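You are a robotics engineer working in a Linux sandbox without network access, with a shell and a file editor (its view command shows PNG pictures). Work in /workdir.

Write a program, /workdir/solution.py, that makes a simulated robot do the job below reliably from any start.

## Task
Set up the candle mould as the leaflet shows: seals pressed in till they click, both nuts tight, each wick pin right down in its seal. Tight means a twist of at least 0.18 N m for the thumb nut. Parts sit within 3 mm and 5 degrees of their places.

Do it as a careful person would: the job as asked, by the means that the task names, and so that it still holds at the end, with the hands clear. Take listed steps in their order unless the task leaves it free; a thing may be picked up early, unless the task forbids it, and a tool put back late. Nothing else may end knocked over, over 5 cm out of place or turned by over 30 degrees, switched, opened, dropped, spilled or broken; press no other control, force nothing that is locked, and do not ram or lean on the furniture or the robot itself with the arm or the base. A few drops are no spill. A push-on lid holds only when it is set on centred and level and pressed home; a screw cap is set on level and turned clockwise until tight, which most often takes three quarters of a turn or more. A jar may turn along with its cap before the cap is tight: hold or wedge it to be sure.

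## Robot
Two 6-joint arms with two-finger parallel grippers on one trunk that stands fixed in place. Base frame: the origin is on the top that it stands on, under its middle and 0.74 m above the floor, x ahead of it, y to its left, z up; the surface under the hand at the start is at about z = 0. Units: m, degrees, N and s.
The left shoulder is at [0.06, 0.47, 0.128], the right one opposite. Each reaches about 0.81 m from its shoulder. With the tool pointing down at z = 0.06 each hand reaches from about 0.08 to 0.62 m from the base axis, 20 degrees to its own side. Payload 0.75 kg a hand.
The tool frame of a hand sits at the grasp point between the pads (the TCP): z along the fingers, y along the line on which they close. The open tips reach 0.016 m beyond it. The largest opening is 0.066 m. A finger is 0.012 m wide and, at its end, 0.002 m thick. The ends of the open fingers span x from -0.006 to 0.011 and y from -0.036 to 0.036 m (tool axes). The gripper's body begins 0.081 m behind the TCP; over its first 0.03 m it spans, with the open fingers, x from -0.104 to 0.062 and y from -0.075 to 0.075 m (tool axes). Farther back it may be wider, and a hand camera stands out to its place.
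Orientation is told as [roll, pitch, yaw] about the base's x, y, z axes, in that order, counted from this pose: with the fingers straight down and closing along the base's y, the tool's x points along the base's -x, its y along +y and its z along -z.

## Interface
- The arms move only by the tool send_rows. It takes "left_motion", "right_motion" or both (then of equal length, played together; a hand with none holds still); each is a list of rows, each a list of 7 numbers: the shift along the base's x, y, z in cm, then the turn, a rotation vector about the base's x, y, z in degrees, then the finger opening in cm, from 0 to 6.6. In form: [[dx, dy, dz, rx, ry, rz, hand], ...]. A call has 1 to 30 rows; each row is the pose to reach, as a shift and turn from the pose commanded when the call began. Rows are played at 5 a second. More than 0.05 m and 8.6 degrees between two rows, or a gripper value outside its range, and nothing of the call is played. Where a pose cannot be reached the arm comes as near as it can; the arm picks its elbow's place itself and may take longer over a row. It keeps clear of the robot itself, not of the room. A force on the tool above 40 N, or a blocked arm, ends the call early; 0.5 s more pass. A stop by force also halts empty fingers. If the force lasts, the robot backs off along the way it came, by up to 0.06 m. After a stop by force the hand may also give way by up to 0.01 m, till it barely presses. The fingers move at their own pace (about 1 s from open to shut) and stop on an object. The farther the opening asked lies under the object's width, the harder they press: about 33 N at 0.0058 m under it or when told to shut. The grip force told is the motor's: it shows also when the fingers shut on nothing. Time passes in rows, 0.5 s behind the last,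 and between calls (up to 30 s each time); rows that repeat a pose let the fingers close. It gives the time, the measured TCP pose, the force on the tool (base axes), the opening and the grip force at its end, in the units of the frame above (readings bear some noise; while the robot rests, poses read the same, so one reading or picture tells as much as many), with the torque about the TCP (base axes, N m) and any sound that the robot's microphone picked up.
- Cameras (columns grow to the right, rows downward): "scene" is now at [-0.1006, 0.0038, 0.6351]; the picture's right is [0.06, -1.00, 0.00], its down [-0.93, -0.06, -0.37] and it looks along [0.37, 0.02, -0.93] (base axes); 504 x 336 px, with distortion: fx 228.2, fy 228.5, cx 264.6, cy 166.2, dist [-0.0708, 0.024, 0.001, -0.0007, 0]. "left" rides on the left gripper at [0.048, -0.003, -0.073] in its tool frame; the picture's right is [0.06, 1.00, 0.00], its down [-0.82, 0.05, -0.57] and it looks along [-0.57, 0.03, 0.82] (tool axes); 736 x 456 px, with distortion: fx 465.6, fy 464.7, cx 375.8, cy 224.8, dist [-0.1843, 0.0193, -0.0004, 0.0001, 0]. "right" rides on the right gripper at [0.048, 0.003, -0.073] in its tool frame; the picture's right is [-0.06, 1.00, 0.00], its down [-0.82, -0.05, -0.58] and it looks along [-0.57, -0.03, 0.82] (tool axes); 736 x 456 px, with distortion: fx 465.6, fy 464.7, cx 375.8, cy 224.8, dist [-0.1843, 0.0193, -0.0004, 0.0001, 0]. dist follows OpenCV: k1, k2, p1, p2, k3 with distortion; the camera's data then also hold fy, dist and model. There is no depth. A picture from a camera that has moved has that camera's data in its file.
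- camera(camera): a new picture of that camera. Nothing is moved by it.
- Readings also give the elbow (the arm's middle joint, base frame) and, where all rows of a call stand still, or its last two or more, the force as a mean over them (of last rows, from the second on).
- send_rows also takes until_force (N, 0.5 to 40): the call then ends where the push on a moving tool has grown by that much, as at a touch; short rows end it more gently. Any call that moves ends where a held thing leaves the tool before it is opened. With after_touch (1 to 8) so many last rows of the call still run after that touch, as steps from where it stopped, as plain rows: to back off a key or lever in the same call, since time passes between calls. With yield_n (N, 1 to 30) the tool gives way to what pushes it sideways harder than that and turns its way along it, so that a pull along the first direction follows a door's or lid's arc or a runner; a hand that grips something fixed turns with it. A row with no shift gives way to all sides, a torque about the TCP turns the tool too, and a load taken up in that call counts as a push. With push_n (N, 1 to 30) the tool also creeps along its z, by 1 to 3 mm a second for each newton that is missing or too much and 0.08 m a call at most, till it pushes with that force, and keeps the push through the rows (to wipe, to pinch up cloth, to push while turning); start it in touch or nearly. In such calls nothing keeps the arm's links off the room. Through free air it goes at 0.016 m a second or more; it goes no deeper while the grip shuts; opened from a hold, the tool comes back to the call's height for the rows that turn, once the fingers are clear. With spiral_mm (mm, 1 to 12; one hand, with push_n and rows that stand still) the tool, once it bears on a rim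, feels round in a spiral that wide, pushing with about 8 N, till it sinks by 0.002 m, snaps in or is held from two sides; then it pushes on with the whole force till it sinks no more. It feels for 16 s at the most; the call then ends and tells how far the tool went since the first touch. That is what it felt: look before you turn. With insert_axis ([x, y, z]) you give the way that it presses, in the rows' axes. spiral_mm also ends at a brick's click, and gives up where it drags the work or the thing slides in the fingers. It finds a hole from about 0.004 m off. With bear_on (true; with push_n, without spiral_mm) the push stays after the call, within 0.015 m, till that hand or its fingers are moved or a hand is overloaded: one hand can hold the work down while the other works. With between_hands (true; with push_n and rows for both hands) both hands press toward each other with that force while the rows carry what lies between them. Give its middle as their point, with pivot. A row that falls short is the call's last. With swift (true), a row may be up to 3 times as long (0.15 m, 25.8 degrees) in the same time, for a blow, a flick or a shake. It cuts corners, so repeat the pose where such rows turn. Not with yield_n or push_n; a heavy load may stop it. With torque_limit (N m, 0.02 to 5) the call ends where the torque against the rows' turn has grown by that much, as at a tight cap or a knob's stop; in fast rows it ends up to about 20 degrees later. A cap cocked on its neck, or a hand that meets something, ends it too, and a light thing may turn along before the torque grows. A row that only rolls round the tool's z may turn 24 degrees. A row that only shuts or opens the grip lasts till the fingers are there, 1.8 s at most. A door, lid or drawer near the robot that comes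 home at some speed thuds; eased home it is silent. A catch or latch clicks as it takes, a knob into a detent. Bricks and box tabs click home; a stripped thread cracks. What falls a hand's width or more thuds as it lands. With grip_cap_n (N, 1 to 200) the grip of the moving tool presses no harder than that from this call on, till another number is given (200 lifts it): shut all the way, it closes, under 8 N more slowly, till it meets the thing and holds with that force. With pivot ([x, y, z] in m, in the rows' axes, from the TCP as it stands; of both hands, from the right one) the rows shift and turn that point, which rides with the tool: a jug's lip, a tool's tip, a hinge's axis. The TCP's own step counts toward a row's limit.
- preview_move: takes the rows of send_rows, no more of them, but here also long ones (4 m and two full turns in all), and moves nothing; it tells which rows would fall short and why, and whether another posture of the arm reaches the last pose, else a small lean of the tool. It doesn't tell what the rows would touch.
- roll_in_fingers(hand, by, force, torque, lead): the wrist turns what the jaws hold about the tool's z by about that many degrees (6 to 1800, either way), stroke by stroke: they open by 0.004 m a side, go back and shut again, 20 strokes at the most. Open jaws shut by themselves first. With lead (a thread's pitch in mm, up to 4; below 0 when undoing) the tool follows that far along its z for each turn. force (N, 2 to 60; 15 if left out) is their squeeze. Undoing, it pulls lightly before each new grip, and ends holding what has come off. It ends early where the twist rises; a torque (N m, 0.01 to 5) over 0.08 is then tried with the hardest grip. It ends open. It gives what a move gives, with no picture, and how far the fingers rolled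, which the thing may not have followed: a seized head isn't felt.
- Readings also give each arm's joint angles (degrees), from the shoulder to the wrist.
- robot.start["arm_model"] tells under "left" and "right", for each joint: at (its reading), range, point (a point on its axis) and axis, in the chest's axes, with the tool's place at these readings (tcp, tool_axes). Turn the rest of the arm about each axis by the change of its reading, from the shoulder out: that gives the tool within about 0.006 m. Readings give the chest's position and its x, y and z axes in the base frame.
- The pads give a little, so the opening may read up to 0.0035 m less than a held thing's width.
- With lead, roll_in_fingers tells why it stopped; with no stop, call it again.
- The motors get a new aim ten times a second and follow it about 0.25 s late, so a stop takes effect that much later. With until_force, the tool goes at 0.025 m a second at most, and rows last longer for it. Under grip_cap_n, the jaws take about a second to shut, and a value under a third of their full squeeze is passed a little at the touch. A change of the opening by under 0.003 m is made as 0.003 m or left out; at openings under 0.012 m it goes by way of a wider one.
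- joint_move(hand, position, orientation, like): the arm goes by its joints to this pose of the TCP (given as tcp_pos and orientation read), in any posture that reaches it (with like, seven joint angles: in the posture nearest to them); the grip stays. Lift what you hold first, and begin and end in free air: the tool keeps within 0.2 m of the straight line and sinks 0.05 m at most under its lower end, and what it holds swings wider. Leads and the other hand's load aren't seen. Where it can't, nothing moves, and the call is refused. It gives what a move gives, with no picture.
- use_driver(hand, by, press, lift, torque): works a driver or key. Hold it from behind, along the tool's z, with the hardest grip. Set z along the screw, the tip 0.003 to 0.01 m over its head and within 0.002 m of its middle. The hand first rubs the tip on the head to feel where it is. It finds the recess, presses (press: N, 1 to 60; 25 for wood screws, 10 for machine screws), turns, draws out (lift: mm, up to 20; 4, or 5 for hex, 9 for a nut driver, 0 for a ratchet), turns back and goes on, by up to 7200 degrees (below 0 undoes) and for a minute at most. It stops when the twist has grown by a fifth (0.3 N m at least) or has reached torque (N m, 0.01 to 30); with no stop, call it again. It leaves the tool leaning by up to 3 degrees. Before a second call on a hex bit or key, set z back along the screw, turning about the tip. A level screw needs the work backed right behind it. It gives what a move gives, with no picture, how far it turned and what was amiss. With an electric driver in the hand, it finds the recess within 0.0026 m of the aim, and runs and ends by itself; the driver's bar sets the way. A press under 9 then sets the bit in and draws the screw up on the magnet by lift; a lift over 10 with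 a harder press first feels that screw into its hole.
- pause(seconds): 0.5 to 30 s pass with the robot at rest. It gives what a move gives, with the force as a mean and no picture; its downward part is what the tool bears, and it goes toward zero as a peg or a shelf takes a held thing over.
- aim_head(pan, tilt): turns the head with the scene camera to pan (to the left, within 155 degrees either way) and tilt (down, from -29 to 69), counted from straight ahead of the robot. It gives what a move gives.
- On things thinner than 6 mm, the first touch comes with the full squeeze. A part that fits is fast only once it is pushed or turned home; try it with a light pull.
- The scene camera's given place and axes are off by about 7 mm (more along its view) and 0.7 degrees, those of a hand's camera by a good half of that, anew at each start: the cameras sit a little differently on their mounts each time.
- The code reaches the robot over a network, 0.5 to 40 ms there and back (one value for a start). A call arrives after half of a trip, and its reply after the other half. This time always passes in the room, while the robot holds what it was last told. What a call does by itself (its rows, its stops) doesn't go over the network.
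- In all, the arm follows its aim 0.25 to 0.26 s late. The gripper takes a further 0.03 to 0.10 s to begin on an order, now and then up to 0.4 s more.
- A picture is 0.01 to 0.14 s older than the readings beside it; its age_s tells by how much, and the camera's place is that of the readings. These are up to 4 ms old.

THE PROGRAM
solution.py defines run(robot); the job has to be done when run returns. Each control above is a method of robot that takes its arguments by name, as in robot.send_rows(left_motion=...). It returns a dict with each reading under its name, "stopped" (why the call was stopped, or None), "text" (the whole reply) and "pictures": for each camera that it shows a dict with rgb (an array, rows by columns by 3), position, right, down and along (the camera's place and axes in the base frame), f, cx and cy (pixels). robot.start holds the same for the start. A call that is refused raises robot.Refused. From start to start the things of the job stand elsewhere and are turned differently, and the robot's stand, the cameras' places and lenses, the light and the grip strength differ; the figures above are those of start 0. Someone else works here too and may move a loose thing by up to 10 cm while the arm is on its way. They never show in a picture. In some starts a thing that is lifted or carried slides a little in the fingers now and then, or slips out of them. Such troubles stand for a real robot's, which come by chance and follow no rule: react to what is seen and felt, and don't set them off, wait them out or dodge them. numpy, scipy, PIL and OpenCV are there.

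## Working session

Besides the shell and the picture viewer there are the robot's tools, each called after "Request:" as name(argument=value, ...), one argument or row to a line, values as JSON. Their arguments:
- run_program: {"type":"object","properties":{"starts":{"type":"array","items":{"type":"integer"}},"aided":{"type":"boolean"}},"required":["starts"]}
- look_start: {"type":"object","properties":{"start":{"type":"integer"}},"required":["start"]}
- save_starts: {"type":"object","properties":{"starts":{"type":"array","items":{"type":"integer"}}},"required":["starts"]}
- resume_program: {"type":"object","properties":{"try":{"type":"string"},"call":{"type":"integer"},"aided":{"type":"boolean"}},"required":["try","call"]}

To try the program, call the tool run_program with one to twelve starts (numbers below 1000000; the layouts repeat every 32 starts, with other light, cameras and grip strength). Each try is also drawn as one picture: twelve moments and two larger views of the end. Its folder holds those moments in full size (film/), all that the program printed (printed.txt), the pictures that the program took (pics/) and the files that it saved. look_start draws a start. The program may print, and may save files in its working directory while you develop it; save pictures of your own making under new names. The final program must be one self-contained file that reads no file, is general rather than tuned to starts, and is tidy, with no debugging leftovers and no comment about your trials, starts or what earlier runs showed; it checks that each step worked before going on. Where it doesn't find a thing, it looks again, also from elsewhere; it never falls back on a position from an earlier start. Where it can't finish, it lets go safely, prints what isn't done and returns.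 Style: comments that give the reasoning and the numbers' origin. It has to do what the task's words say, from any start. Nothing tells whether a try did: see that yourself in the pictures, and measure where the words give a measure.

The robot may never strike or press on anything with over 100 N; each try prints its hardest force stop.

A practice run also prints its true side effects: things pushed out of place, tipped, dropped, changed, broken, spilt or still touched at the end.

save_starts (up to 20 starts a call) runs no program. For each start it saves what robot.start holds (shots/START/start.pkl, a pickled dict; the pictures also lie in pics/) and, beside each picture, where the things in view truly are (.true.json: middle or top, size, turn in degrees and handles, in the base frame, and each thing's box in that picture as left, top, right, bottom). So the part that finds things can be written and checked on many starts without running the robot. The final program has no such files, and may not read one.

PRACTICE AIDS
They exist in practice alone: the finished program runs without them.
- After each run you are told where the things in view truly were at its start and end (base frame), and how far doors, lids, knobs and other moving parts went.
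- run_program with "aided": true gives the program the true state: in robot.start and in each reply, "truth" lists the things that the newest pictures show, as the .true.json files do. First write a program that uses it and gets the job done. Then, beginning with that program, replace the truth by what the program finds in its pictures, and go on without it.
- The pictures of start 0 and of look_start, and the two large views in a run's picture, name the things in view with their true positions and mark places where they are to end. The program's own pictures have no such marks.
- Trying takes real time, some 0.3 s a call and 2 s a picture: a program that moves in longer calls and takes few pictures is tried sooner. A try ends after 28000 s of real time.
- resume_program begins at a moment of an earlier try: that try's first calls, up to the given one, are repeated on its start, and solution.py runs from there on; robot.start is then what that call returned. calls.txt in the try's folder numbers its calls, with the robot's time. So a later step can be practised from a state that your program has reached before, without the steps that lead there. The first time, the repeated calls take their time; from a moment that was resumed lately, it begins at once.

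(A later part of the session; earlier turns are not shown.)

```bash
cd /workdir && cat src/m4_plan.py src/m5_see.py
```

```text
# ---------------------------------------------------------------------------
# Choosing a grip
# ---------------------------------------------------------------------------

# Where the pads bear on a thing, in the tool frame: on the fingers' middle line, 8 mm from the tips.
PINCH = np.array([2.5, 0, 8]) * MM


class Grip:
    """A way to hold a part: the tool's pose in the part's frame and the width between the pads."""

    def __init__(self, at, azimuth, lean, width, cost, spare=16 * MM):
        R = leaning(azimuth * DEG, lean * DEG)
        self.pose = pose(R, np.array(at) * MM - R @ PINCH)
        self.lean, self.width, self.cost = lean, width, cost
        self.wide = min(OPEN, width + spare)
        self.loose = min(OPEN, width + 7 * MM)


def pokes_of(part):
    """The shut fingertips, 8 mm beyond the pinch, on the middle of a part's top."""
    return [Grip(part.height / MM * UP - 8 * leaning(0, lean * DEG)[:, 2], 0, lean, 0, (lean / 20) ** 2)
            for lean in range(-20, 21, 10)]


def grips_of(part, relay=False):
    """Grips with the part standing upright. relay adds those that only serve to shift it."""
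    if part.kind == "seal":
        return [Grip((0, 0, 24.5), 0, lean, 2 * part.r - 4.6 * MM, (lean / 50) ** 2)
                for lean in range(-50, 61, 10)]
    if part.kind == "tube":
        return [Grip((0, 0, 60), 0, lean, 2 * part.r, (lean / 50) ** 2) for lean in range(-50, 51, 10)]
    if part.kind == "nut":
        return [Grip((0, 0, 11.5), 0, lean, 28 * MM, (lean / 50) ** 2)
                for lean in (range(-30, 31, 10) if relay else [0])]
    if part.kind == "pin":
        return [Grip((0, 0, 122), 0, lean, 14 * MM, ((lean + 62) / 15) ** 2) for lean in (-70, -65, -60, -55)]
    width, z = (58 * MM, 13) if part.kind == "pan" else (18 * MM, 11.5)
    grips = [Grip((x, 0, z), azimuth, lean, width, (lean / 30) ** 2 + (x / 25) ** 2)
             for x in (range(-45, 46, 15) if relay else (-15, 0, 15))
             for azimuth in (0, 180) for lean in range(-40 if relay else -20, 41 if relay else 21, 10)]
    if relay and part.kind == "pan":
        # Across one of the two end compartments, which lets the tool lean the other way.
        grips += [Grip((x, 0, 20), azimuth, lean, 26.5 * MM, 4 + (lean / 30) ** 2, 12 * MM)
                  for x in (-97.7, 97.7) for azimuth in (90, -90) for lean in range(-30, 31, 10)]
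    return grips


class Station:
    """The arm at a part's place with a given grip: where it takes the part up or sets it down."""

    def __init__(self, arm, grip, part_pose, rise, cost):
        self.arm, self.grip, self.part_pose, self.rise, self.cost = arm, grip, part_pose, rise, cost
        self.tool, self.allowed = part_pose @ grip.pose, None


def best_station(arm, grip, part, at, room, opening, rise):
    """The best way, if there is one, to bring this grip to a part at the pose `at`, coming
    straight down from `rise` above. A round part may be met from any side."""
    comfort = np.array([3, 5, 15, 50, 20, 12]) * DEG
    reachable = []
    for spin in range(0, 360, 6) if part.round else [0]:
        spun = at @ pose(about_z(spin * DEG))
        low = arm.reach(spun @ grip.pose)
        high = None if low is None else arm.reach(raised(spun @ grip.pose, rise))
        if high is not None and np.abs(high - low).max() < 1:
            strain = np.maximum(1 - np.minimum(leeway(arm.hand, low), leeway(arm.hand, high)) / comfort, 0)
            reachable.append((2 * strain @ strain + 0.05 * low[5] ** 2, spun, low, high))
    best, body = None, Body(opening)
    for effort, spun, low, high in sorted(reachable, key=lambda way: way[0]):
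        if best and best.cost < effort + 0.1:
            break
        tight = room.clearance(arm, low, body)
        # Being close from above is harmless, so the sideways gap is taken a little higher.
        side = room.clearance(arm, low + (high - low) * min(1, 12 * MM / rise), body) if tight > 1.5 * MM else 0
        cost = effort + max(2 - side / (10 * MM), 0) ** 2 * 2 + max(1 - tight / (3 * MM), 0)
        if side > 4 * MM and not (best and best.cost < cost):
            best = Station(arm, grip, spun, rise, cost)
    return best
# ---------------------------------------------------------------------------
# Pictures
# ---------------------------------------------------------------------------

def ramp(x, a, b):
    return np.clip((x - a) / (b - a), 0, 1)


def colour_cues(image):
    """Maps from 0 to 255 of how red, green, ... each pixel is. Hues are log ratios of the
    channels, which shading leaves alone, and the wooden top sets the white balance."""
    red, green, blue = cv2.split(np.log(image + 5))
    warm, cool = red - green, blue - green
    wood = ((warm > 0.1) & (warm < 0.6) & (cool < -0.25) & (cool > -0.9) & (green > 4))[::4, ::4]
    if wood.mean() > 0.1:
        warm += 0.26 - np.median(warm[::4, ::4][wood])
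        cool -= 0.39 + np.median(cool[::4, ::4][wood])
    cues = {"red": ramp(warm, 0.45, 0.75),
            "green": ramp(warm, 0.08, -0.06) * ramp(cool, 0.25, 0.12),
            "blue": ramp(cool, -0.05, 0.2) * ramp(warm, 0, -0.12),
            "yellow": ramp(cool, -0.58, -0.85) * ramp(warm, 0.75, 0.55),
            "white": ramp(cool, -0.32, -0.2) * ramp(warm, -0.05, 0.03) * ramp(green, 4, 4.4),
            "dark": ramp((red + green + blue) / 3, 5.6, 1.6)}
    return {name: np.uint8(cue * 255) for name, cue in cues.items()}


class View:
    """A picture with the camera's pose; `depth` tells where the robot itself is in the way."""

    def __init__(self, picture, at, slack=5 * MM):
        """slack is how far off its place the view may show a thing."""
        self.pose, self.slack, self.dist = at, slack, picture["dist"]
        self.rgb = picture["rgb"]  # DEV
        self.focal = np.array([picture["f"], picture["fy"]])
        self.centre = np.array([picture["cx"], picture["cy"]])
        image = cv2.GaussianBlur(np.float32(picture["rgb"]), (0, 0), 0.8)
        self.size = np.array(image.shape[1::-1])
        self.depth = np.full(image.shape[:2], 255, np.uint8)       # centimetres
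        self.cues = {**colour_cues(image), "any": image}

    def depths(self, P):
        return (P - self.pose[:3, 3]) @ self.pose[:3, 2]

    def sharpness(self, P):
        """How much the view counts at these points: fully from 1.2 pixels a millimetre on, and
        less where it grazes the table."""
        ray = self.pose[:3, 3] - P
        distance = np.linalg.norm(ray, axis=-1)
        return np.float32(np.minimum(self.focal[0] / 1200 / distance, 1) * ramp(ray[..., 2] / distance, 0.1, 0.8))

    def project(self, P):
        L = apply(inverse(self.pose), P)
        z = np.maximum(L[..., 2], 1e-4)
        x, y = L[..., 0] / z, L[..., 1] / z
        k1, k2, p1, p2, _ = self.dist
        r = np.minimum(x * x + y * y, 2)          # the lens model holds no farther out
        g = 1 + k1 * r + k2 * r * r
        return np.stack([x * g + 2 * p1 * x * y + p2 * (r + 2 * x * x),
                         y * g + 2 * p2 * x * y + p1 * (r + 2 * y * y)], -1) * self.focal + self.centre

    @staticmethod
    def sample(image, uv, how=cv2.INTER_LINEAR):
        """uv has the shape (rows, columns, 2)."""
        return np.float32(cv2.remap(image, np.float32(uv), None, how, borderMode=cv2.BORDER_REPLICATE))

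    def block(self, polygon, depth=0.0, grow=0):
        layer = np.full_like(self.depth, 255)
        corners, level = np.int32(np.clip(polygon, -9000, 9000)), int(depth * 100)
        cv2.fillPoly(layer, [corners], level)
        cv2.polylines(layer, [corners], True, level, 2 * grow + 1)
        np.minimum(self.depth, layer, out=self.depth)

    def block_balls(self, balls):
        depths = self.depths(balls[:, :3])
        for k in np.argsort(-depths):
            uv = self.project(balls[k, :3])
            if depths[k] > 0.05 and np.abs(uv - self.centre).max() < 600:
                radius = int(self.focal[0] * balls[k, 3] / depths[k]) + 1
                cv2.circle(self.depth, np.int32(uv).tolist(), radius, int(depths[k] * 100), -1)

    def shows(self, P, others=()):
        """Which points are in the picture and hidden neither by the robot nor by other parts."""
        uv, z = self.project(P), self.depths(P)
        seen = (z > 0.03) & ((uv > 4) & (uv < self.size - 5)).all(1)
        column, row = np.int32(uv[seen]).T
        seen[seen] = self.depth[row, column] > 100 * z[seen]
        seen[seen] = ~hidden(P[seen], self.pose[:3, 3], others)
        return seen

    def contrast(self, cue, inner, outer):
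        """From 0 to 1: how much stronger the cue is at the inner pixels than at the outer."""
        image = self.cues["dark" if cue == "shade" else cue]
        a, b = self.sample(image, inner), self.sample(image, outer)
        if cue == "any":
            return np.minimum(10 * np.abs(a - b).sum(-1) / ((a + b).sum(-1) + 30), 1)
        return np.clip((a - b) / {"dark": 25, "shade": 8}.get(cue, 150), 0, 1)


# ---------------------------------------------------------------------------
# The edges by which a part is known. An edge is a cue and an array of rows: a point, the
# edge's direction there, and a point on the side where the cue is strong.
# ---------------------------------------------------------------------------

def edge_rows(P, direction, inner):
    return np.hstack(np.broadcast_arrays(P, direction, inner))


def circle(r, z, x=0.0, outside=False):
    P, out = Cylinder(r, z, z, x).loop()
    return edge_rows(P + z * UP, np.cross(UP, out), P + z * UP + out * (MM if outside else -MM))


def flanks(rod, eye):
    """The two straight sides of a cylinder's outline."""
    d = eye[:2] - (rod.x, 0)
    half = np.arccos(min(rod.r / norm(d), 1))
    z = np.linspace(rod.z0 + MM, rod.z1 - MM, min(int((rod.z1 - rod.z0) / (2.5 * MM)), 16))
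    axis = np.outer(z, UP) + (rod.x, 0, 0)
    return np.vstack([edge_rows(axis + about_z(np.arctan2(d[1], d[0]) + a)[:, 0] * rod.r, UP, axis)
                      for a in (half, -half)])


def outline(solid, eye):
    """Where a solid's silhouette runs: between a face that is seen and one that is not."""
    P, out = solid.loop()
    facing = ((eye - P) * out).sum(1) > 0
    inner = P.mean(0) + UP * (solid.z0 + solid.z1) / 2
    rows = [edge_rows(P + z * UP, np.cross(UP, out), inner)[facing != seen]
            for z, seen in ((solid.z1, eye[2] > solid.z1), (solid.z0, eye[2] < solid.z0))]
    return np.vstack(rows + ([flanks(solid, eye)] if isinstance(solid, Cylinder) else []))


def crease(solid, z, eye):
    """The upper edge of the sides that are well in view; shading alone marks it."""
    P, out = solid.loop()
    return edge_rows(P + z * UP, np.cross(UP, out), P.mean(0))[((eye - P) * out).sum(1) > 0.2 * norm(eye)][::2]


def seen_through(rows, r, z, x, eye):
    """The rows whose sight lines pass through a level circle."""
    through = rows[:, :2] + (eye[:2] - rows[:, :2]) * (z - rows[:, 2:3]) / (eye[2] - rows[:, 2:3])
    return rows[np.linalg.norm(through - (x, 0), axis=1) < r]


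def bore(r, z0, z1, x, eye):
    """The outline of what is seen through a hole in a plate."""
    return np.vstack([seen_through(circle(r, z, x, outside=True), r, other, x, eye) for z, other in ((z0, z1), (z1, z0))])


def clear_of(rows, solids, eye, beyond=0.0, grow=0.5 * MM):
    """The rows whose sight lines, drawn on `beyond` the edge, meet none of the solids."""
    for solid in solids:
        rows = rows[~solid.hides(rows[:, :3] + beyond * (rows[:, :3] - eye), eye, grow)]
    return rows


def joint_outline(solids, eye):
    """The silhouette of several solids together."""
    return np.vstack([clear_of(outline(s, eye), [o for o in solids if o is not s], eye, 1, 0) for s in solids])


def edges_of(part, eye):
    """The edges that an eye, given in the part's frame, sees of it. The sizes are those of the
    edges as they show, bevels included, fitted to pictures from all sides."""
    above = bool(eye[2] > part.height)
    if part.kind == "base":
        slab, posts = Box((-115, 115), (-40, 40), (2, 19), 8), part.solids[1:]
        sockets = np.vstack([circle(r + 1.8 * MM, 18.1 * MM, x) for r, x in zip(TUBE_R, SOCKET_X)])
        return [("green", clear_of(outline(slab, eye), posts, eye, 1, 1.5 * MM)),
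                ("any", clear_of(crease(slab, 19.6 * MM, eye), posts, eye, 0, 1.5 * MM)),
                ("shade", clear_of(sockets, posts, eye, 0, 1.5 * MM)),
                ("any", np.vstack([flanks(Cylinder(3.9 * MM, 0.03, 0.149, post.x), eye) for post in posts]))]
    if part.kind == "seal":
        flange, plug = Cylinder(part.r + MM, 0, 15.3 * MM), Cylinder(part.r - 2.3 * MM, 15 * MM, 24.3 * MM)
        crown, funnel = Cylinder(part.r - 4.4 * MM, 24 * MM, part.height), part.r - 5.3 * MM
        hole = seen_through(circle(1.8 * MM, 18.3 * MM), funnel - MM, part.height, 0, eye)
        shading = [crease(flange, 15.2 * MM, eye), circle(funnel, 26.6 * MM)[::2]] * (norm(eye) < 0.2)
        return [("red", joint_outline([flange, plug, crown], eye))] + above * [("dark", hole)] + [("any", rows) for rows in shading]
    if part.kind == "tube":
        # Polished steel mirrors its surroundings: only the rim stands out, and the inside is
        # dark only while the lower end is shut.
        # From farther than 0.2 m the rim's outer edge blurs into the inner, and its glare
        # narrows the opening by half a pixel.
        distance = norm(eye - part.height * UP)
        glare = 1.4 * MM * distance
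        rim = [("any" if part.held or part.placed else "dark", circle(part.r - 1.45 * MM - glare, part.height))]
        rim += (distance < 0.2) * [("any", circle(part.r, part.height))]
        return above * rim + part.held * [("any", outline(part.solids[0], eye)[::2])]
    if part.kind == "pan":
        walls = [Box((-111, 111), y, (0, 22)) for y in ((-29, -26), (26, 29))]
        walls += [Box(x, (-29, 29), (0, 22)) for x in ((-111, -84), (84, 111))]
        holes = np.vstack([bore(r - 2.33 * MM, 4 * MM, 7.8 * MM, x, eye) for r, x in zip(TUBE_R, SOCKET_X)])
        wells = [Box(x, (-26, 26), (0, 0)).loop() for x in ((-108, -87.5), (-85, 85), (87.5, 108))]
        rim = np.vstack([edge_rows(P, np.cross(UP, out), P - MM * out) for P, out in wells])
        return [("blue", outline(Box((-111, 111), (-28.85, 28.85), (0, 21)), eye)),
                ("any", clear_of(holes, walls, eye)[::1 + 3 * part.placed])] + (above and norm(eye) < 0.4) * [("shade", carried(rim[::2], pose(p=21.6 * MM * UP)))]
    if part.kind == "bridge":
        holes = [circle(1.9 * MM, 12.8 * MM, x) for x in SOCKET_X]
        holes += [circle(4.3 * MM, 14 * MM, x) for x in (-POST_X, POST_X) if not part.placed]
        return [("yellow", outline(part.solids[0], eye))] + above * [("dark", np.vstack(holes))]
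    if part.kind == "nut":
        # The brass top may glint white, or stand against the yellow bridge.
        knurl = outline(Cylinder(13.3 * MM, 5.5 * MM, part.height), eye)
        return [("yellow", knurl[::2]), ("any", knurl[1::2]), ("any", circle(13.2 * MM, part.height)[::2]),
                ("any" if part.held or part.placed else "dark", circle(4 * MM, part.height))]
    if part.kind == "pin":
        head = [Cylinder(6.75 * MM, 114 * MM, 130 * MM), Cylinder(5.1 * MM, 130 * MM, part.height)]
        shaft = flanks(Cylinder(1.5 * MM, 4 * MM, 110 * MM), eye)
        return [("dark", joint_outline(head, eye))] + part.held * [("any", clear_of(shaft, head, eye))]
    t = np.linspace(0, 1, 24)[:, None]
    corners = np.array([(-0.21, 0, 0.15), (-0.21, 0, 0), (0.21, 0, 0), (0.21, 0, 0.15)])
    return [("white", np.vstack([edge_rows(a + t * (b - a), b - a, (0, 0, 0.1)) for a, b in zip(corners, corners[1:])]))]


def carried(rows, M):
    return np.hstack([apply(M, rows[:, :3]), rows[:, 3:6] @ M[:3, :3].T, apply(M, rows[:, 6:])])


def edges_in(view, parts, others):
    """The edges of some parts that the view shows, in the base frame, and what share they are
    of those that it would show with nothing in the way."""
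    found, total = [], 1e-9
    for part in parts:
        rest = [p for p in others if p is not part]
        for cue, rows in edges_of(part, apply(inverse(part.pose), view.pose[:3, 3])):
            total += len(rows)
            rows = carried(rows, part.pose @ np.diag([1, part.squash, 1, 1]))
            rows = rows[view.shows(rows[:, :3], rest)]
            if len(rows):
                found.append((cue, rows))
    return found, sum(len(rows) for _, rows in found) / total


# ---------------------------------------------------------------------------
# Fitting edges to a picture
# ---------------------------------------------------------------------------

class Fit:
    """Moves edges as one body till they lie on the picture's. The motion is a twist in `frame`:
    first searched for over +-spread, then refined under a prior of +-sigma. Afterwards `motion`
    is that motion in the base frame, `support` the share of the edges that the picture bears
    out (`supports` edge by edge) and `information` the inverse covariance of the twist."""

    def __init__(self, view, edges, frame, sigma, spread, reaches=(4, 3, 2, 2)):
        self.view, self.frame, self.count = view, frame, sum(len(rows) for _, rows in edges)
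        self.x, self.support, self.information = np.zeros(6), 0.0, np.zeros((6, 6))
        self.supports = []
        if self.count >= 8:
            self.rows = carried(np.vstack([rows for _, rows in edges]), inverse(frame))
            ends = np.cumsum([0] + [len(rows) for _, rows in edges])
            self.groups = [(cue, slice(a, b)) for (cue, _), a, b in zip(edges, ends, ends[1:])]
            self.search(np.array(spread, float))
            for reach in reaches:
                self.refine(np.array(sigma), reach)
            uv, normal, _ = self.lay()
            borne = self.contrast(uv[:, None], normal[:, None], 1.8)[:, 0] * self.snug
            self.support, self.supports = borne.mean(), [borne[rows].mean() for _, rows in self.groups]
        self.motion = frame @ twist(self.x) @ inverse(frame)

    def lay(self):
        """The edge points' pixels, their outward normals, and pixel motion per unit of twist."""
        at = lambda P, x: self.view.project(apply(self.frame @ twist(x), P))
        P = self.rows[:, :3]
        uv = at(P, self.x)
        along = at(P + 1e-5 * self.rows[:, 3:6], self.x) - uv
        normal = along[:, ::-1] * (1, -1) / (np.linalg.norm(along, axis=1, keepdims=True) + 1e-15)
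        inward = at(P + 0.01 * (self.rows[:, 6:] - P), self.x) - uv
        normal *= np.where((normal * inward).sum(1) > 0, -1, 1)[:, None]
        return uv, normal, np.stack([at(P, self.x + d) - uv for d in 1e-6 * np.eye(6)], -1) / 1e-6

    def contrast(self, uv, normal, width):
        return np.vstack([self.view.contrast(cue, uv[rows] - width * normal[rows], uv[rows] + width * normal[rows])
                          for cue, rows in self.groups])

    def search(self, spread):
        """Tries a grid of twists, as fine as 1500 tries allow, then finer ones round the best."""
        while spread.any():
            uv, normal, J = self.lay()
            pixels = spread * np.sqrt((J ** 2).sum(1).mean(0))
            width = 1.5
            while np.prod(2 * np.ceil(pixels / width) + 1) > 1500:
                width *= 1.2
            steps = np.ceil(pixels / width).astype(int)
            grid = np.array(list(itertools.product(*[np.arange(-n, n + 1) / max(n, 1) for n in steps])))
            score = self.contrast(uv[:, None] + (J @ (grid * spread).T).transpose(0, 2, 1), normal[:, None], width).mean(0)
            self.x = self.x + spread * grid[np.argmax(score - 0.01 * (grid ** 2).sum(1))]
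            spread = np.minimum(1.5 * spread / np.maximum(steps, 1), 0.7 * spread) * (width > 2)

    def refine(self, sigma, reach):
        """Each point looks `reach` pixels along its normal for the steepest change of colour
        that has the right cue; the twist is then solved for with outliers weighted down."""
        uv, normal, J = self.lay()
        J = (J * normal[:, :, None]).sum(1)
        t = np.arange(-reach - 1, reach + 1.1, 0.5)
        line = uv[:, None] + t[:, None] * normal[:, None]
        profile = sum(self.view.sample(self.view.cues["any"], line + k * normal[:, None, ::-1] * (1, -1)) for k in (-1, 0, 1)) / 3
        slope = np.linalg.norm(profile[:, 2:] - profile[:, :-2], axis=2)
        before, peak, after = slope[:, :-2], slope[:, 1:-1], slope[:, 2:]
        cue = 0.1 + 0.9 * self.contrast(line[:, 2:-2], normal[:, None], 1.8)
        merit = ((peak >= before) & (peak > after)) * np.sqrt(peak) * cue * np.exp(-(t[2:-2] / reach) ** 2)
        best = np.arange(len(uv)), merit.argmax(1)
        a, b, c = before[best], peak[best], after[best]
        offset = t[2:-2][best[1]] + np.clip(0.25 * (a - c) / (a - 2 * b + c - 1e-6), -0.5, 0.5)
        trust = (merit[best] > 0) * np.minimum(b / 5, 1) * np.sqrt(cue[best])
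        step = np.zeros(6)
        for _ in range(4):
            w = trust / (1 + ((offset - J @ step) / (0.3 * reach)) ** 2)      # per square pixel
            self.information = J.T @ (J * w[:, None])
            step = np.linalg.solve(self.information + np.diag(sigma ** -2.0),
                                   J.T @ (w * offset) - self.x / sigma ** 2)
        self.x = self.x + step
        # Real edges lie within half a pixel and 0.2 mm of the model's.
        play = 0.5 + 0.2 * MM * self.view.focal[0] / norm(apply(self.frame, self.rows[:, :3].mean(0)) - self.view.pose[:3, 3])
        self.snug = (merit[best] > 0) * np.exp(-0.5 * ((offset - J @ step) / play) ** 2)
        self.found, self.normal, self.w, self.left = uv + offset[:, None] * normal, normal, w, offset - J @ step  # DEV
```

```bash
cd /workdir && cat src/m6_eyes.py src/m7_search.py
```

```text
# ---------------------------------------------------------------------------
# Cameras and calibration
# ---------------------------------------------------------------------------

# The hand cameras' usual places on the tool, averaged over many start readings.
MOUNT = {"left": twist(np.array([0.0481, -0.0028, -0.075, -0.4902, -0.4614, 1.4596])),
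         "right": twist(np.array([0.0481, 0.0029, -0.075, -0.4691, -0.4979, 1.5744]))}
MOUNT_SIGMA = np.array([2.5 * MM, 2.5 * MM, 4.5 * MM] + [0.3 * DEG] * 3)
# Corners of the +y finger as its own camera sees them (tool frame, y from the pad): from the
# root along the inner edge, across the tip and back along the outer edge.
FINGER_CORNERS = MM * np.array([(-21.3, 5.47, -39.88), (-1.34, -0.02, 15.67), (6.47, -0.03, 15.55),
                                (9.68, 5.08, 9.45), (19.15, 24.86, -37.28)])


def finger_corners(opening):
    return [(FINGER_CORNERS + (0, opening / 2, 0)) * (1, side, 1) for side in (1, -1)]


def finger_edges(opening):
    rows = []
    for c in finger_corners(opening):
        for a, b, t in ((c[1], c[0], np.linspace(0.06, 0.98, 24)), (c[1], c[2], np.linspace(0.15, 0.85, 8)),
                        (c[3], c[4], np.linspace(0.06, 0.98, 24))):
            rows.append(edge_rows(a + t[:, None] * (b - a), b - a, c.mean(0)))
    return np.vstack(rows)


def hide_fingers(view, tool, opening):
    for c, side in zip(finger_corners(opening), (1, -1)):
        uv = view.project(apply(tool, c))
        # Behind the outer edge the finger's carriage runs on to the picture's border.
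        view.block(np.vstack([uv[:-1], uv[-1] + (0, -12), uv[-1] + (900 * side, -100), (uv[0, 0] + 900 * side, 2000),
                              uv[0] + 5 * (uv[0] - uv[1])]), grow=5)


def arm_balls(arm):
    """The arm and its gripper as overlapping balls; the first ten are its foot."""
    points, _, tool = skeleton(arm.shoulder, arm.q())
    chain = [(points[0] * (1, 1, 0.1), 0.1), (points[0], 0.06), (points[2], 0.06), (points[4], 0.045),
             (apply(tool, (-0.015, 0, -0.1)), 0.095), (tool[:3, 3], 0.04)]
    return np.vstack([np.linspace(np.r_[a, r], np.r_[b, s], 10) for (a, r), (b, s) in zip(chain, chain[1:])])


POLE = np.linspace((-0.01, 0, 0.01, 0.04), (-0.09, 0, 0.55, 0.025), 25)


class Sighting:
    """The base as fitted in one picture of a hand camera."""

    def __init__(self, arm, q_read, in_camera, fit):
        self.arm, self.q_read, self.in_camera, self.support = arm, q_read, in_camera, fit.support
        # What the model of the arm leaves unexplained is about 0.3 mm and 0.06 degrees.
        jitter = np.diag([0.3 * MM] * 3 + [0.06 * DEG] * 3) ** 2
        self.information = np.linalg.inv(np.linalg.inv(fit.information + np.eye(6)) + jitter)
        self.misfit = 0.0


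def carry_twist(M):
    """Turns a small twist in the frame M into one in the outer frame."""
    R = M[:3, :3]
    return np.block([[R, np.cross(M[:3, 3], R.T).T], [0 * R, R]])


def calibrate(arms, sightings, base):
    """The hands lie off their readings as if each joint had a fixed offset and each shoulder
    sat a little askew. Finds these errors and the cameras' mounts so that all sightings show
    the base in one place, level on the top, and returns that place. The spreads of the errors
    are those seen over many calibrations."""
    offset_prior = np.diag((np.array([1, 0.5, 0.5, 2.5, 1.5, 2.5]) * DEG) ** -2)
    shoulder_prior = np.diag(np.array([5 * MM, 4 * MM, 3 * MM, 0.35 * DEG, 0.3 * DEG, 1e-5]) ** -2)
    base_prior = np.diag(np.array([0.1, 0.1, 0.2 * MM, 0.02 * DEG, 0.02 * DEG, 1]) ** -2)
    for _ in range(8):
        priors = [(base_prior, untwist(inverse(upright(*base[:2, 3], yaw_of(base))) @ base))]
        for arm in arms:
            priors += [(offset_prior, arm.offset), (shoulder_prior, untwist(inverse(arm.nominal) @ arm.shoulder)),
                       (arm.mount_information, untwist(inverse(arm.mount_by_fingers) @ arm.mount))]
        H, g = block_diag(*[W for W, _ in priors]), np.concatenate([W @ x for W, x in priors])
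        for s in sightings:
            arm, q = s.arm, s.q_read + s.arm.offset
            camera = inverse(base) @ arm.tool(q) @ arm.mount
            miss = untwist(camera @ s.in_camera)
            J, first = np.zeros((6, len(g))), 6 + 18 * arms.index(arm)
            J[:, :6] = -np.eye(6)
            J[:, first:first + 18] = np.hstack([jacobian(inverse(base) @ arm.shoulder, q, np.zeros(3)),
                                                carry_twist(inverse(base) @ arm.shoulder), carry_twist(camera)])
            s.misfit = np.sqrt(miss @ s.information @ miss / 6)
            weighted = J.T @ s.information / (1 + (s.misfit / 2) ** 2)
            H, g = H + weighted @ J, g + weighted @ miss
        step = -np.linalg.solve(H, g).reshape(-1, 6)
        base = base @ twist(step[0])
        for arm, (joints, shoulder, mount) in zip(arms, step[1:].reshape(-1, 3, 6)):
            arm.offset = arm.offset + joints
            arm.shoulder, arm.mount = arm.shoulder @ twist(shoulder), arm.mount @ twist(mount)
    return base


def fit_mount(arm, pictures):
    """Places a hand camera by the open fingers in its pictures."""
    tries = []
    for picture, opening in pictures:
        view = View(picture, MOUNT[arm.hand])
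        rows = finger_edges(opening)
        tries.append(Fit(view, [("dark", rows[view.shows(rows[:, :3])])], view.pose, MOUNT_SIGMA,
                         (8 * MM, 8 * MM, 14 * MM, 0, 0, 0)))
    best = max(tries, key=lambda fit: fit.support)
    good = best.support > 0.5
    # The fingers moving one way in the camera's frame is the camera moving the other.
    arm.mount = arm.mount_by_fingers = MOUNT[arm.hand] @ inverse(twist(best.x * good))
    arm.mount_information = best.information * good + np.diag(MOUNT_SIGMA ** -2)
    return best
# ---------------------------------------------------------------------------
# Finding things on the table
# ---------------------------------------------------------------------------

CELL = 2.5 * MM
TABLE = np.stack(np.meshgrid(np.arange(-0.12, 0.72, CELL), np.arange(-0.66, 0.66, CELL), [0.0],
                             indexing="ij"), -1)[:, :, 0]
# The cue that a thing fills its footprint with, and the height at which it does.
MARK = {"base": ("green", 16 * MM), "leaflet": ("white", 0), "seal": ("red", 15 * MM),
        "tube": ("dark", 75 * MM), "pan": ("blue", 12 * MM), "bridge": ("yellow", 10 * MM),
        "nut": ("yellow", 12 * MM), "pin": ("dark", 127 * MM)}
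# How things stand, where it isn't flat on the table: the pins in their block, the leaflet leaning.
STANCE = {"pin": pose(p=(0, 0, 5 * MM)), "leaflet": pose(about_x(-30 * DEG))}


def plan_view(views, cue, height, screens):
    """A cue from 0 to 1 on a level plane, averaged over the views; and how well each cell is seen."""
    total, weight = np.zeros((2, *TABLE.shape[:2]), np.float32)
    for view in views:
        P = TABLE + height * UP
        seen = np.float32(view.shows(P.reshape(-1, 3), screens).reshape(P.shape[:2]))
        value = view.sample(view.cues[cue], view.project(P)) / 255
        if cue == "dark":
            # Exposure differs from picture to picture, so darkness counts against the surroundings.
            around = cv2.blur(value * seen, (31, 31)) / (cv2.blur(seen, (31, 31)) + 1e-3)
            value = np.clip((value - around) / 0.12, 0, 1)
        seen *= view.sharpness(P)
        total, weight = total + seen * value, weight + seen
    return total / (weight + 1e-6), weight


def candidates(part, stance, marks, seen, area, count):
    """The poses at which the part's footprint is best filled and its surroundings empty."""
    solid = part.solids[-1 if part.kind == "pin" else 0]
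    shape, yaws = apply(stance, solid.corners()), np.arange(-180, 0, 4) * DEG
    if part.kind == "leaflet":
        # Only its lower margin lies on the table, and it faces the robot.
        shape, yaws = Box((-210, 210), (0, 20), (0, 0)).corners(), np.arange(-125, -54, 3) * DEG
    half = int(np.linalg.norm(shape[:, :2], axis=1).max() / CELL) + 5
    marks = np.where(seen > 0, marks, 0.2).astype(np.float32)
    best, best_yaw = np.full(marks.shape, -1.0), np.zeros(marks.shape)
    for yaw in [0] if part.round and tilt_of(stance) < 0.1 else yaws:
        inside = np.zeros((2 * half + 1,) * 2, np.float32)
        cells = (shape @ about_z(yaw).T)[:, 1::-1] / CELL + half
        cv2.fillConvexPoly(inside, cv2.convexHull(np.int32(cells * 16)), 1, shift=4)
        band = cv2.dilate(inside, cv2.getStructuringElement(cv2.MORPH_ELLIPSE, (7, 7))) - inside
        match = cv2.filter2D(marks, -1, inside / inside.sum() - band / band.sum())
        best, best_yaw = np.maximum(best, match), np.where(match > best, yaw, best_yaw)
    found, best = [], best * area
    for _ in range(count):
        i, j = np.unravel_index(best.argmax(), best.shape)
        if best[i, j] > 0.15:
            found.append(upright(*TABLE[i, j, :2], best_yaw[i, j]))
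        cv2.circle(best, (int(j), int(i)), min(half, 14), -1, -1)
    return found


def appraise(part, at, views, others):
    """Slides the part over the table, from `at` to where the four best views show it. Returns how
    well they bear it out (0 to 1), how much they count together, and the pose."""
    trial = copy.copy(part)
    trial.pose, others = at, [p for p in others if p is not part]
    looks = []
    for view in views:
        if view.shows(apply(at, part.corners)).any():
            edges, share = edges_in(view, [trial], others)
            looks += [(share ** 2 * float(view.sharpness(trial.middle())), view, edges)] * (share > 0.3)
    if not looks:
        return 0.0, 0.0, at
    looks = sorted(looks, key=lambda look: -look[0])[:4]
    frame = upright(*trial.middle()[:2], yaw_of(at))
    turning = 0.0 if part.round and tilt_of(at) < 0.1 else 3 * DEG
    fits = []
    for _, view, edges in looks:
        spread = np.array([view.slack, view.slack, 0, 0, 0, turning])
        fits.append(Fit(view, edges, frame, spread + 1e-5, spread))
    weight, support = np.array([look[0] for look in looks]), np.array([fit.support for fit in fits])
    x = np.average([fit.x for fit in fits], axis=0, weights=weight * support ** 4 + 1e-9)
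    return weight @ support / (weight.sum() + 0.01), weight.sum(), frame @ twist(x) @ inverse(frame) @ at


def overlap(a, b):
    """Whether two parts would stand in each other."""
    def pierces(p, q):
        P = apply(inverse(q.pose) @ p.pose, p.balls[:, :3])
        return any(solid.contains(P, -1.5 * MM).any() for solid in q.solids)
    return norm(a.middle() - b.middle()) < 10 * MM or pierces(a, b) or pierces(b, a)


def search(wanted, views, known, area, proof):
    """Gives the wanted parts, all of one kind, the poses within `area` that the views bear out
    best. A find needs views that count `proof` together. Parts that aren't found keep the
    pose None; likely places that want a closer look are returned."""
    kind = wanted[0].kind
    stance, screens = STANCE.get(kind, np.eye(4)), [p for p in known if p.kind == "leaflet"]
    marks, seen = plan_view(views, *MARK[kind], screens)
    offers, hints, known = [], [], list(known)
    for part in {part.size: part for part in wanted}.values():
        for spot in candidates(part, stance, marks, seen, area, {"tube": 10, "pin": 14, "nut": 8}.get(kind, 4)):
            # Pan and bridge look alike from either end but for their holes. The base is laid
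            # out, and the leaflet faces the robot, with x to the robot's right.
            for flip in (0, np.pi) if kind in ("pan", "bridge") else (0,):
                at = spot @ pose(about_z(flip)) @ stance
                if not any(norm(other.middle()[:2] - at[:2, 3]) < 12 * MM for other in known):
                    offers.append((*appraise(part, at, views, known), part.size))
    for support, weight, at, size in sorted(offers, key=lambda offer: -offer[0]):
        part = next((p for p in wanted if p.size == size and p.pose is None), None)
        trial = copy.copy(wanted[0] if part is None else part)
        trial.pose = at
        free = not any(overlap(trial, other) for other in known)
        NOTE("offer", kind, size, support, weight, at, free)  # DEV
        if part is not None and free and support > (0.4 + 0.25 * proof if weight > proof else 0.3):
            if weight > proof:
                part.pose = at
                known.append(part)
            else:
                hints.append(trial.middle())
    return hints
```

```bash
cd /workdir && cat src/m8_bench.py; cat dev/devtail.py dev/rs.py dev/x11.py dev/mk.py build.py 2>/dev/null
```

```text
# ---------------------------------------------------------------------------
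# Knowing the table
# ---------------------------------------------------------------------------

# A true fit has a support of 0.6 to 0.9, a chance one about 0.3.
BORNE_OUT = 0.45
# The kinds in the order in which they are searched for: the plainest first.
KINDS = ("pan", "bridge", "seal", "pin", "tube", "nut")


def sizes(*values):
    """Three lengths in millimetres and three angles in degrees, as a twist."""
    return np.array(values) * ([MM] * 3 + [DEG] * 3)


def fit_parts(view, parts, others, frame, sigma, spread, reaches=(6, 4, 3, 2)):
    """Fits parts as one body, leaving their poses as they are."""
    return Fit(view, edges_in(view, parts, others)[0], frame, sigma + 1e-6, spread, reaches)


class Bench:
    """The robot, and what it knows of the things on the table."""

    def __init__(self, robot):
        self.link = Link(robot)
        self.arms = [Arm(self.link, hand) for hand in SHOULDER]
        self.base, self.leaflet, self.block = Part("base"), Part("leaflet"), Part("block")
        self.kit = [Part(kind, size) for kind in ("seal", "tube") for size in range(3)]
        self.kit += [Part(kind) for kind in ("pan", "bridge", "nut", "nut", "pin", "pin", "pin")]
        self.head_mount, self.neighbours, self.area = np.eye(4), [], None

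    def standing(self, *but):
        return [p for p in [self.base, self.leaflet, self.block] + self.kit
                if p.pose is not None and not p.held and p not in but]

    def mould(self, *but):
        return [p for p in self.standing(*but) if p is self.base or p.placed]

    def room(self, *but, beside=None):
        """A part that has not been found may stand anywhere."""
        floor = max([p.height + 5 * MM for p in self.kit if p.pose is None], default=0)
        other = [arm_balls(arm) for arm in self.arms if beside and arm is not beside]
        return Room(self.standing(*but), self.neighbours + other, floor)

    # ----- getting about

    def drive(self, arm, goal):
        """Straight up out of a tight place, across, and straight down to the joint angles."""
        room, body = self.room(beside=arm), arm.body()
        out, down = room.way_up(arm, arm.q(), body), room.way_up(arm, goal, body)[::-1]
        # At half the pace the arm strays half as far.
        for pace in (1, 0.5):
            corners = room.route(arm, out[-1], down[0], body, MARGIN * pace)
            if corners:
                return arm.move(out[1:] + arm.spaced(corners, pace) + down[1:])
        raise Trouble(f"the {arm.hand} arm has no clear way")

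    def park(self, arm):
        """Straight ahead of its shoulder the arm is clear of the other and of the head's view."""
        q = arm.reach(pose(FINGERS_DOWN, (0.3, SHOULDER[arm.hand][1], 0.32)))
        if np.abs(arm.q() - q).max() > 10 * DEG:
            self.drive(arm, q)

    def make_way_for(self, arm):
        for other in self.arms:
            if other is not arm:
                self.park(other)

    def go(self, arm, goal):
        self.make_way_for(arm)
        self.drive(arm, goal)

    # ----- looking

    def picture(self, camera):
        return self.link.call("camera", camera=camera)["pictures"][camera]

    def look(self, arm):
        view = View(self.picture(arm.hand), arm.tool() @ arm.mount)
        view.block_balls(np.vstack([POLE] + [arm_balls(a)[:10 if a is arm else None] for a in self.arms]))
        hide_fingers(view, arm.tool(), arm.read("opening"))
        view.arm, view.q_read = arm, arm.q_read()
        NOTE("view", arm.hand, view.pose, arm.tool())  # DEV
        return view

    def overview(self):
        picture = self.picture("scene")
        axes = Rotation.from_matrix(np.array([picture[name] for name in ("right", "down", "along")]).T)
        view = View(picture, pose(axes.as_matrix(), picture["position"]) @ self.head_mount, 7 * MM)
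        view.block_balls(np.vstack([POLE] + [arm_balls(arm) for arm in self.arms]))
        NOTE("view", "scene", view.pose, None)  # DEV
        return view

    def vantages(self, arm, target, distance, leans):
        """(joint angles, lean, camera place) from which the arm's camera sees the target a little
        above the middle of its picture, clear of the fingers."""
        room, found = self.room(), []
        ease = np.array([4, 5, 15, 30, 10, 8]) * DEG
        for azimuth, lean in itertools.product(range(0, 360, 20), leans):
            R = leaning(azimuth * DEG, lean * DEG)
            tool = pose(R, target - apply(pose(R) @ arm.mount, distance * np.array([0, -0.15, 1])))
            q, eye = arm.reach(tool), apply(tool, arm.mount[:3, 3])
            if (q is not None and (leeway(arm.hand, q) > ease).all() and room.clearance(arm, q, Body(OPEN)) > 0.025
                    and not hidden(target[None], eye, [self.leaflet]).any()):
                found.append((q, lean, eye))
        return found

    def look_at(self, target, distance, leans, dislike=lambda lean, eye: 0):
        """Takes an empty hand to the vantage that is least disliked and least far to go."""
        options = [(dislike(lean, eye) + 0.3 * norm(q - arm.q()), arm, q)
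                   for arm in self.arms if not arm.load for q, lean, eye in self.vantages(arm, target, distance, leans)]
        if not options:
            return None
        _, arm, q = min(options, key=lambda option: option[0])
        arm.opening = OPEN
        self.go(arm, q)
        return self.look(arm)

    # ----- the first survey

    def find_from_head(self, part):
        """For the big things. The head is turned only if they don't show."""
        for arm in self.arms:
            self.park(arm)
        for pan, tilt in ((0, 58), (15, 50), (-15, 50), (0, 66)):
            self.link.call("aim_head", pan=pan, tilt=tilt)
            view, trial = self.overview(), Part(part.kind)
            view.slack = 12 * MM
            search([trial], [view], [], np.abs(TABLE[..., 1]) < 0.4, 0)
            if trial.pose is not None:
                return trial.pose
        raise Trouble(f"the {part.name} is not to be seen")

    def calibration_poses(self, arm):
        """Vantages on the base, each chosen to tell most about the errors that those before it
        leave open (the joints' offsets and the base's place)."""
        target = apply(self.base.pose, (0, 0, 0.03))
        options = [q for distance in (0.24, 0.3) for q, _, _ in self.vantages(arm, target, distance, range(-60, 21, 15))]
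        noise = sizes(0.5, 0.5, 0.5, 0.15, 0.15, 0.15)[:, None]
        rows = [np.c_[jacobian(arm.shoulder, q, target), np.eye(6)[:, [0, 1, 5]]] / noise for q in options]
        known = np.diag(np.array([2 * DEG] * 6 + [0.01, 0.01, 2 * DEG]) ** -2)
        while options:
            k = int(np.argmax([np.linalg.slogdet(known + J.T @ J)[1] for J in rows]))
            known = known + rows[k].T @ rows.pop(k)
            yield options.pop(k)

    def calibrate_on(self, views):
        """Fits the base in each view, first from afar (the hands may be 4 cm and 12 degrees off
        their readings), then closely. Returns the sightings that agree."""
        passes = ([(sizes(40, 40, 0, 0, 0, 12), (16, 12, 9)), (np.zeros(6), (12, 8, 6, 4))],
                  [(sizes(8, 8, 0, 0, 0, 2), (9, 6, 4, 3))], [(np.zeros(6), (4, 3, 2, 2))])
        for stages in passes:
            sightings = []
            for view in views:
                seen = copy.copy(self.base)
                for spread, reaches in stages:
                    fit = fit_parts(view, [seen], [], seen.pose, sizes(20, 20, 20, 3, 3, 3), spread, reaches)
                    seen.pose = fit.motion @ seen.pose
                if fit.count > 60:
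                    sightings.append(Sighting(view.arm, view.q_read, inverse(view.pose) @ seen.pose, fit))
            self.base.pose = calibrate(self.arms, sightings, self.base.pose)
            for view in views:
                view.pose = view.arm.tool(view.q_read + view.arm.offset) @ view.arm.mount
        NOTE("calibration", [(s.arm.hand, s.misfit, s.support) for s in sightings], [(a.offset, a.shoulder, a.mount) for a in self.arms], self.base.pose)  # DEV
        return [s for s in sightings if s.misfit < 2.5 and s.support > BORNE_OUT]

    def calibrate_arms(self):
        """Five good views an arm put the hands within about 0.5 mm and 0.15 degrees."""
        views, agreeing, poses = [], [], {arm: self.calibration_poses(arm) for arm in self.arms}
        for _ in range(4):
            lacking = {arm: 5 - sum(s.arm is arm for s in agreeing) for arm in self.arms}
            if max(lacking.values()) <= 0:
                return views
            for arm in self.arms:
                for q in itertools.islice(poses[arm], max(lacking[arm], 0)):
                    self.go(arm, q)
                    views.append(self.look(arm))
            agreeing = self.calibrate_on(views)
        if min(sum(s.arm is arm for s in agreeing) for arm in self.arms) < 4:
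            raise Trouble("the views of the base do not agree")
        return views

    def survey(self):
        start = self.link.latest
        for arm in self.arms:
            arm.take_charge()
        for arm in self.arms:
            self.park(arm)
            fit_mount(arm, [(start["pictures"][arm.hand], start[f"{arm.hand}_opening"]),
                            (self.picture(arm.hand), arm.read("opening"))])
        self.leaflet.pose = self.find_from_head(self.leaflet)
        self.base.pose = self.find_from_head(self.base)
        # The kit is laid out within half a metre of the base. Beyond that, on the right, stands
        # other work, which is kept clear of as a block 11 cm high.
        x, y = self.base.pose[:2, 3]
        self.area = (np.abs(TABLE[..., 0] - x) < 0.36) & (np.abs(TABLE[..., 1] - y) < 0.53)
        self.neighbours = [Box((-200, 300), (-800, -515), (0, 110)).balls(0.02) + (x, y, 0, 0)]
        views = self.calibrate_arms()

        # The base, now well known, shows how the head's camera sits on its mount.
        for arm in self.arms:
            self.park(arm)
        view = self.overview()
        fit = fit_parts(view, [self.base], [], view.pose, sizes(7, 7, 12, 0.7, 0.7, 0.7), sizes(25, 25, 0, 0, 0, 0))
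        if fit.support > BORNE_OUT:
            self.head_mount = inverse(twist(fit.x))
            view.pose = view.pose @ self.head_mount
            self.leaflet.pose = appraise(self.leaflet, self.leaflet.pose, [view], [])[2]
        self.find(self.kit, views + [view], self.area)

        # The pins' block is the colour of the table; it lies under them.
        pins = np.array([p.pose[:2, 3] for p in self.kit if p.kind == "pin"])
        along = np.linalg.svd(pins - pins.mean(0))[2][0]
        self.block.pose = upright(*pins.mean(0), np.arctan2(along[1], along[0]))

    # ----- finding things

    def blind_spot(self, views, area, visited):
        """The middle of the largest part of the area that no view shows well."""
        behind = apply(inverse(self.leaflet.pose), TABLE)
        area = area & ((behind[..., 1] < -0.02) | (np.abs(behind[..., 0]) > 0.22))
        for foot in (*SHOULDER.values(), (-0.12, 0)):
            area = area & (np.linalg.norm(TABLE[..., :2] - foot[:2], axis=2) > 0.13)
        lack = cv2.blur(area * np.exp(-2 * plan_view(views, "red", 0.04, [self.leaflet])[1]), (61, 61)) * area
        for spot in visited:
            lack *= np.linalg.norm(TABLE - spot * (1, 1, 0), axis=2) > 0.1
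        return TABLE[np.unravel_index(lack.argmax(), lack.shape)] + 0.04 * UP

    def find(self, parts, views, area):
        """Searches the views, and looks at likely and ill-seen places till the parts are found."""
        visited = []
        while True:
            hints = []
            for kind in KINDS:
                wanted = [p for p in parts if p.kind == kind and p.pose is None]
                if wanted:
                    hints += search(wanted, views, self.standing(), area, 0.5)
            missing = [p.name for p in parts if p.pose is None]
            NOTE("find", missing, hints, [(p.name, p.pose) for p in self.standing()])  # DEV
            if not missing:
                return
            if len(visited) == 14:
                raise Lost(f"not found: {', '.join(missing)}")
            hints = [h for h in hints if all(norm(h - spot) > 0.04 for spot in visited)]
            visited.append(hints[0] if hints else self.blind_spot(views, area, visited))
            # At a lean of -35 degrees the camera looks straight down.
            view = self.look_at(visited[-1], 0.36, range(-55, 6, 10), lambda lean, eye: abs(lean + 30) / 15)
            views = views + [view] * (view is not None)

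    def find_again(self, part):
        """Only new pictures count for a thing that has been moved or dropped."""
        last, part.pose = (self.base if part.pose is None else part).middle(), None
        for arm in self.arms:
            self.park(arm)
        views = [self.overview(), self.look_at(last * (1, 1, 0), 0.36, range(-55, 6, 10), lambda lean, eye: abs(lean + 30) / 15)]
        near = np.linalg.norm(TABLE[..., :2] - last[:2], axis=2) < 0.15
        self.find([part], [view for view in views if view], self.area | near)

    def shift_mould(self, motion):
        for part in self.mould():
            part.pose = motion @ part.pose

    def view_mould(self, but=None, apart_from=None):
        """Looks at the mould broadside from 0.26 m and brings its place up to date. Returns the view
        and how it shows the mould displaced, or None if it doesn't show it there."""
        def dislike(lean, eye):
            side = apply(inverse(self.base.pose), eye)
            again = 0 if apart_from is None else 3 * (norm(eye - apart_from.pose[:3, 3]) < 0.1)
            return abs(lean - 5) / 20 + 2 * abs(side[0]) / norm(side[:2]) + again

        height = max(p.pose[2, 3] + p.height * (p is not self.base) for p in self.mould())
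        view = self.look_at(apply(self.base.pose, (0, 0, height / 2)), 0.26 + height / 3, range(-25, 26, 10), dislike)
        if view is None:
            raise Trouble("no hand can look at the mould")
        fit = fit_parts(view, self.mould(but), self.standing(), self.base.pose, sizes(5, 5, 1, 0.1, 0.1, 3),
                        sizes(10, 10, 0, 0, 0, 4))
        NOTE("mould", fit.x, fit.support, fit.count)  # DEV
        if fit.support < BORNE_OUT:
            return view, None
        # A shift under a millimetre is more likely the arm's error than the mould's.
        share = 1 if norm(fit.x[:2]) + 0.1 * abs(fit.x[5]) > 1.2 * MM else 0.3
        moved = self.base.pose @ twist(share * fit.x * (1, 1, 0, 0, 0, 1)) @ inverse(self.base.pose)
        self.shift_mould(moved)
        return view, fit.motion @ inverse(moved)

    def find_mould(self):
        found = self.find_from_head(self.base)
        self.shift_mould(found @ inverse(self.base.pose))
        if self.view_mould()[1] is None:
            raise Trouble("the mould is not where the head's camera showed it")

# ---- development wrapper ----
import pickle, time, traceback, os, sys
np.set_printoptions(linewidth=250,suppress=True,precision=2)
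class Rec:
    def __init__(s,r):
        s.r=r; s.start=r.start; s.Refused=r.Refused; s.log=[('start',{},s.slim(r.start))]; s.notes=[]; s.trace=open('trace.txt','w')
    def slim(s,r):
        r={k:v for k,v in r.items() if k!='text'}
        if r.get('pictures'): r['pictures']={c:{k:v for k,v in p.items() if k!='rgb'} for c,p in r['pictures'].items()}
        return r
    def dump(s):
        pickle.dump((s.log,s.notes),open('log.pkl','wb'))
    def note(s,*a):
        s.notes.append((len(s.log)-1,)+a)
        if a[0] in('plan','find','trouble'): s.dump()
        if a[0] in('plan','trouble'): print(len(s.log)-1,a[:6],'cpu %.0f'%time.process_time(),file=s.trace,flush=True)
    def __getattr__(s,name):
        f=getattr(s.r,name)
        def g(**k):
            try: r=f(**k)
            except s.Refused as e: s.log.append((name,k,{'refused':str(e)})); print('REFUSED',name,e); raise
            s.log.append((name,k,s.slim(r)))
            if r.get('stopped') and 'torque grew' not in r['stopped']: print('  [%d]'%(len(s.log)-1),r['stopped'][:150])
            if r.get('heard') and r['heard']!='snap': print('  [%d] heard'%(len(s.log)-1),r['heard'])
            return r
        return g
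def run(robot):
    global NOTE
    rec=Rec(robot); t=time.time(); NOTE=rec.note
    try: main(rec)
    except Exception: traceback.print_exc(file=sys.stdout)
    finally:
        rec.dump(); print('real %.0f cpu %.0f calls %d'%(time.time()-t,time.process_time(),len(rec.log)))

def restore(robot):
    if 'left_tcp_pos' not in robot.start: robot.start=robot.pause(seconds=.5)
    S=pickle.load(open('/workdir/dev/state.pkl','rb')); job=Job(robot); job.G=S['G']
    for a,(o,s,m) in zip(job.arms,S['cal']): a.offset,a.shoulder,a.mount=o,s,m; a.opening=min(a.read('opening'),OPEN) if a.read('grip_force')<10 else 0
    for name,at,placed in S['things']:
        p=next(p for p in [job.base,job.leaflet,job.block]+job.kit if p.name==name and p.pose is None); p.pose,p.placed=at,placed
    job.head_mount=S['head']; x,y=S['base0'][:2,3]
    job.area=(np.abs(TABLE[..., 0] - x) < 0.36) & (np.abs(TABLE[..., 1] - y) < 0.53)
    job.neighbours=[Box((-200, 300), (-800, -515), (0, 110)).balls(0.02) + (x, y, 0, 0)]
    NOTE("calibration",[],S['cal'],S['base0'])
    return job
def truth(job,*names):
    T=job.link.latest.get('truth') or []; T=T if isinstance(T,list) else T['things']
    return [t for t in T if any(n in t['name'] for n in names)]
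def say(job,arm,tag,*names):
    print(tag,'T%.2f o%.1f q%.0f'%(arm.read('torque')[2],arm.read('opening')/MM,arm.q_read()[5]/DEG),job.link.latest.get('heard',''),' | '.join('%d,%d,%d t%d y%d'%(*(np.array(t['centre'])*1000).round(),t['tilt'],t['yaw']) for t in truth(job,*names)))

def main(robot):
    job=restore(robot); arm=job.arms[0]; job.picture('scene'); arm.aim=arm.q_read()
    for k in range(12):
        arm.roll(2*DEG); say(job,arm,k,'thumb','base')
    arm.roll(arm.q_read()[5]-arm.aim[5])
    r=job.link.call('roll_in_fingers',hand='left',by=200,force=30,torque=.25,lead=1.25); print({k:v for k,v in r.items() if not k.startswith(('left_','right_','chest','truth','text','pict'))}); say(job,arm,'rif','thumb','base')
    r=job.link.call('roll_in_fingers',hand='left',by=200,force=60,torque=.6,lead=1.25); print({k:v for k,v in r.items() if not k.startswith(('left_','right_','chest','truth','text','pict'))}); say(job,arm,'rif','thumb','base')
# mk.py RUN CALL : state for resume
from ds import *
r=Run(sys.argv[1]); call=int(sys.argv[2]); cal=[n for n in r.notes if n[1]=='calibration'][-1]; G=r.gauge()
S={'cal':cal[3],'base0':cal[4],'G':G}
n=[n for n in r.notes if n[1]=='view' and n[2]=='scene' and n[0]>cal[0]][0]; p=r.log[n[0]][2]['pictures']['scene']
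raw=pose(Rotation.from_matrix(np.array([p[k] for k in('right','down','along')]).T).as_matrix(),p['position'])
later=[m for m in r.notes if m[1]=='view' and m[2]=='scene' and m[0]>n[0]]
if later:
    p=r.log[later[0][0]][2]['pictures']['scene']; S['head']=inverse(pose(Rotation.from_matrix(np.array([p[k] for k in('right','down','along')]).T).as_matrix(),p['position']))@later[0][3]
else: S['head']=np.eye(4)
f=[n for n in r.notes if n[1]=='find' and not n[2]][0]; known=[[name,at] for name,at in f[4]]
pins=np.array([at[:2,3] for name,at in known if name=='pin']); al=np.linalg.svd(pins-pins.mean(0))[2][0]; known.append(['block',upright(*pins.mean(0),np.arctan2(al[1],al[0]))])
# follow each thing through the truth
for i in range(f[0],call+1):
    T=[t for t in r.truth(i) if t['name'] in NAMES]
    for name in {t['name'] for t in T}:
        P=Part(*NAMES[name]); mine=[k for k in known if k[0]==P.name]; ts=[t for t in T if t['name']==name]
        ats=[G@upright(*t['centre'][:2],t['yaw']*DEG,t['centre'][2]-P.height/2 if t['foot_top_z'][0]>.006 else t['foot_top_z'][0]) for t in ts]
        best=min(itertools.permutations(range(len(mine)),len(ats)),key=lambda pm:sum(norm(mine[j][1][:3,3]-a[:3,3])**.5 for j,a in zip(pm,ats)))
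        for j,a in zip(best,ats): mine[j][1]=a
B=[at for name,at in known if name=='base'][0]
for k in known:
    kind=k[0].split()[-1]; L=inverse(B)@k[1]; k.append(False)
    if kind in SEAT_Z and abs(L[1,3])<4*MM and abs(L[0,3])<.11 and -2*MM<L[2,3]-SEAT_Z[kind]<9*MM:
        x=min([0] if kind in('pan','bridge') else list(SOCKET_X)+[-POST_X,POST_X],key=lambda x:abs(x-L[0,3]))
        k[1]=B@upright(x,0,0,SEAT_Z[kind] if kind!='nut' else L[2,3]); k[2]=True
S['things']=known; pickle.dump(S,open('/workdir/dev/state.pkl','wb'))
for k in known: print(k[0],(k[1][:3,3]/MM).round(),k[2],end='; ')
import sys,glob,re
src='\n\n'.join(open(f).read() for f in sorted(glob.glob('/workdir/src/m*.py')))
if sys.argv[1]=='final':
    src='\n'.join(l for l in src.split('\n') if not l.endswith('# DEV'))
else:
    src='import os\nos.environ["OPENBLAS_NUM_THREADS"]="1"\n'+src+'\nmain=globals().get("run")\n'+open('/workdir/dev/devtail.py').read()+''.join(open('/workdir/dev/'+f).read() for f in sys.argv[2:])
open('/workdir/solution.py','w').write(src); compile(src,'solution.py','exec'); print(len(src.split('\n')),'lines')
```

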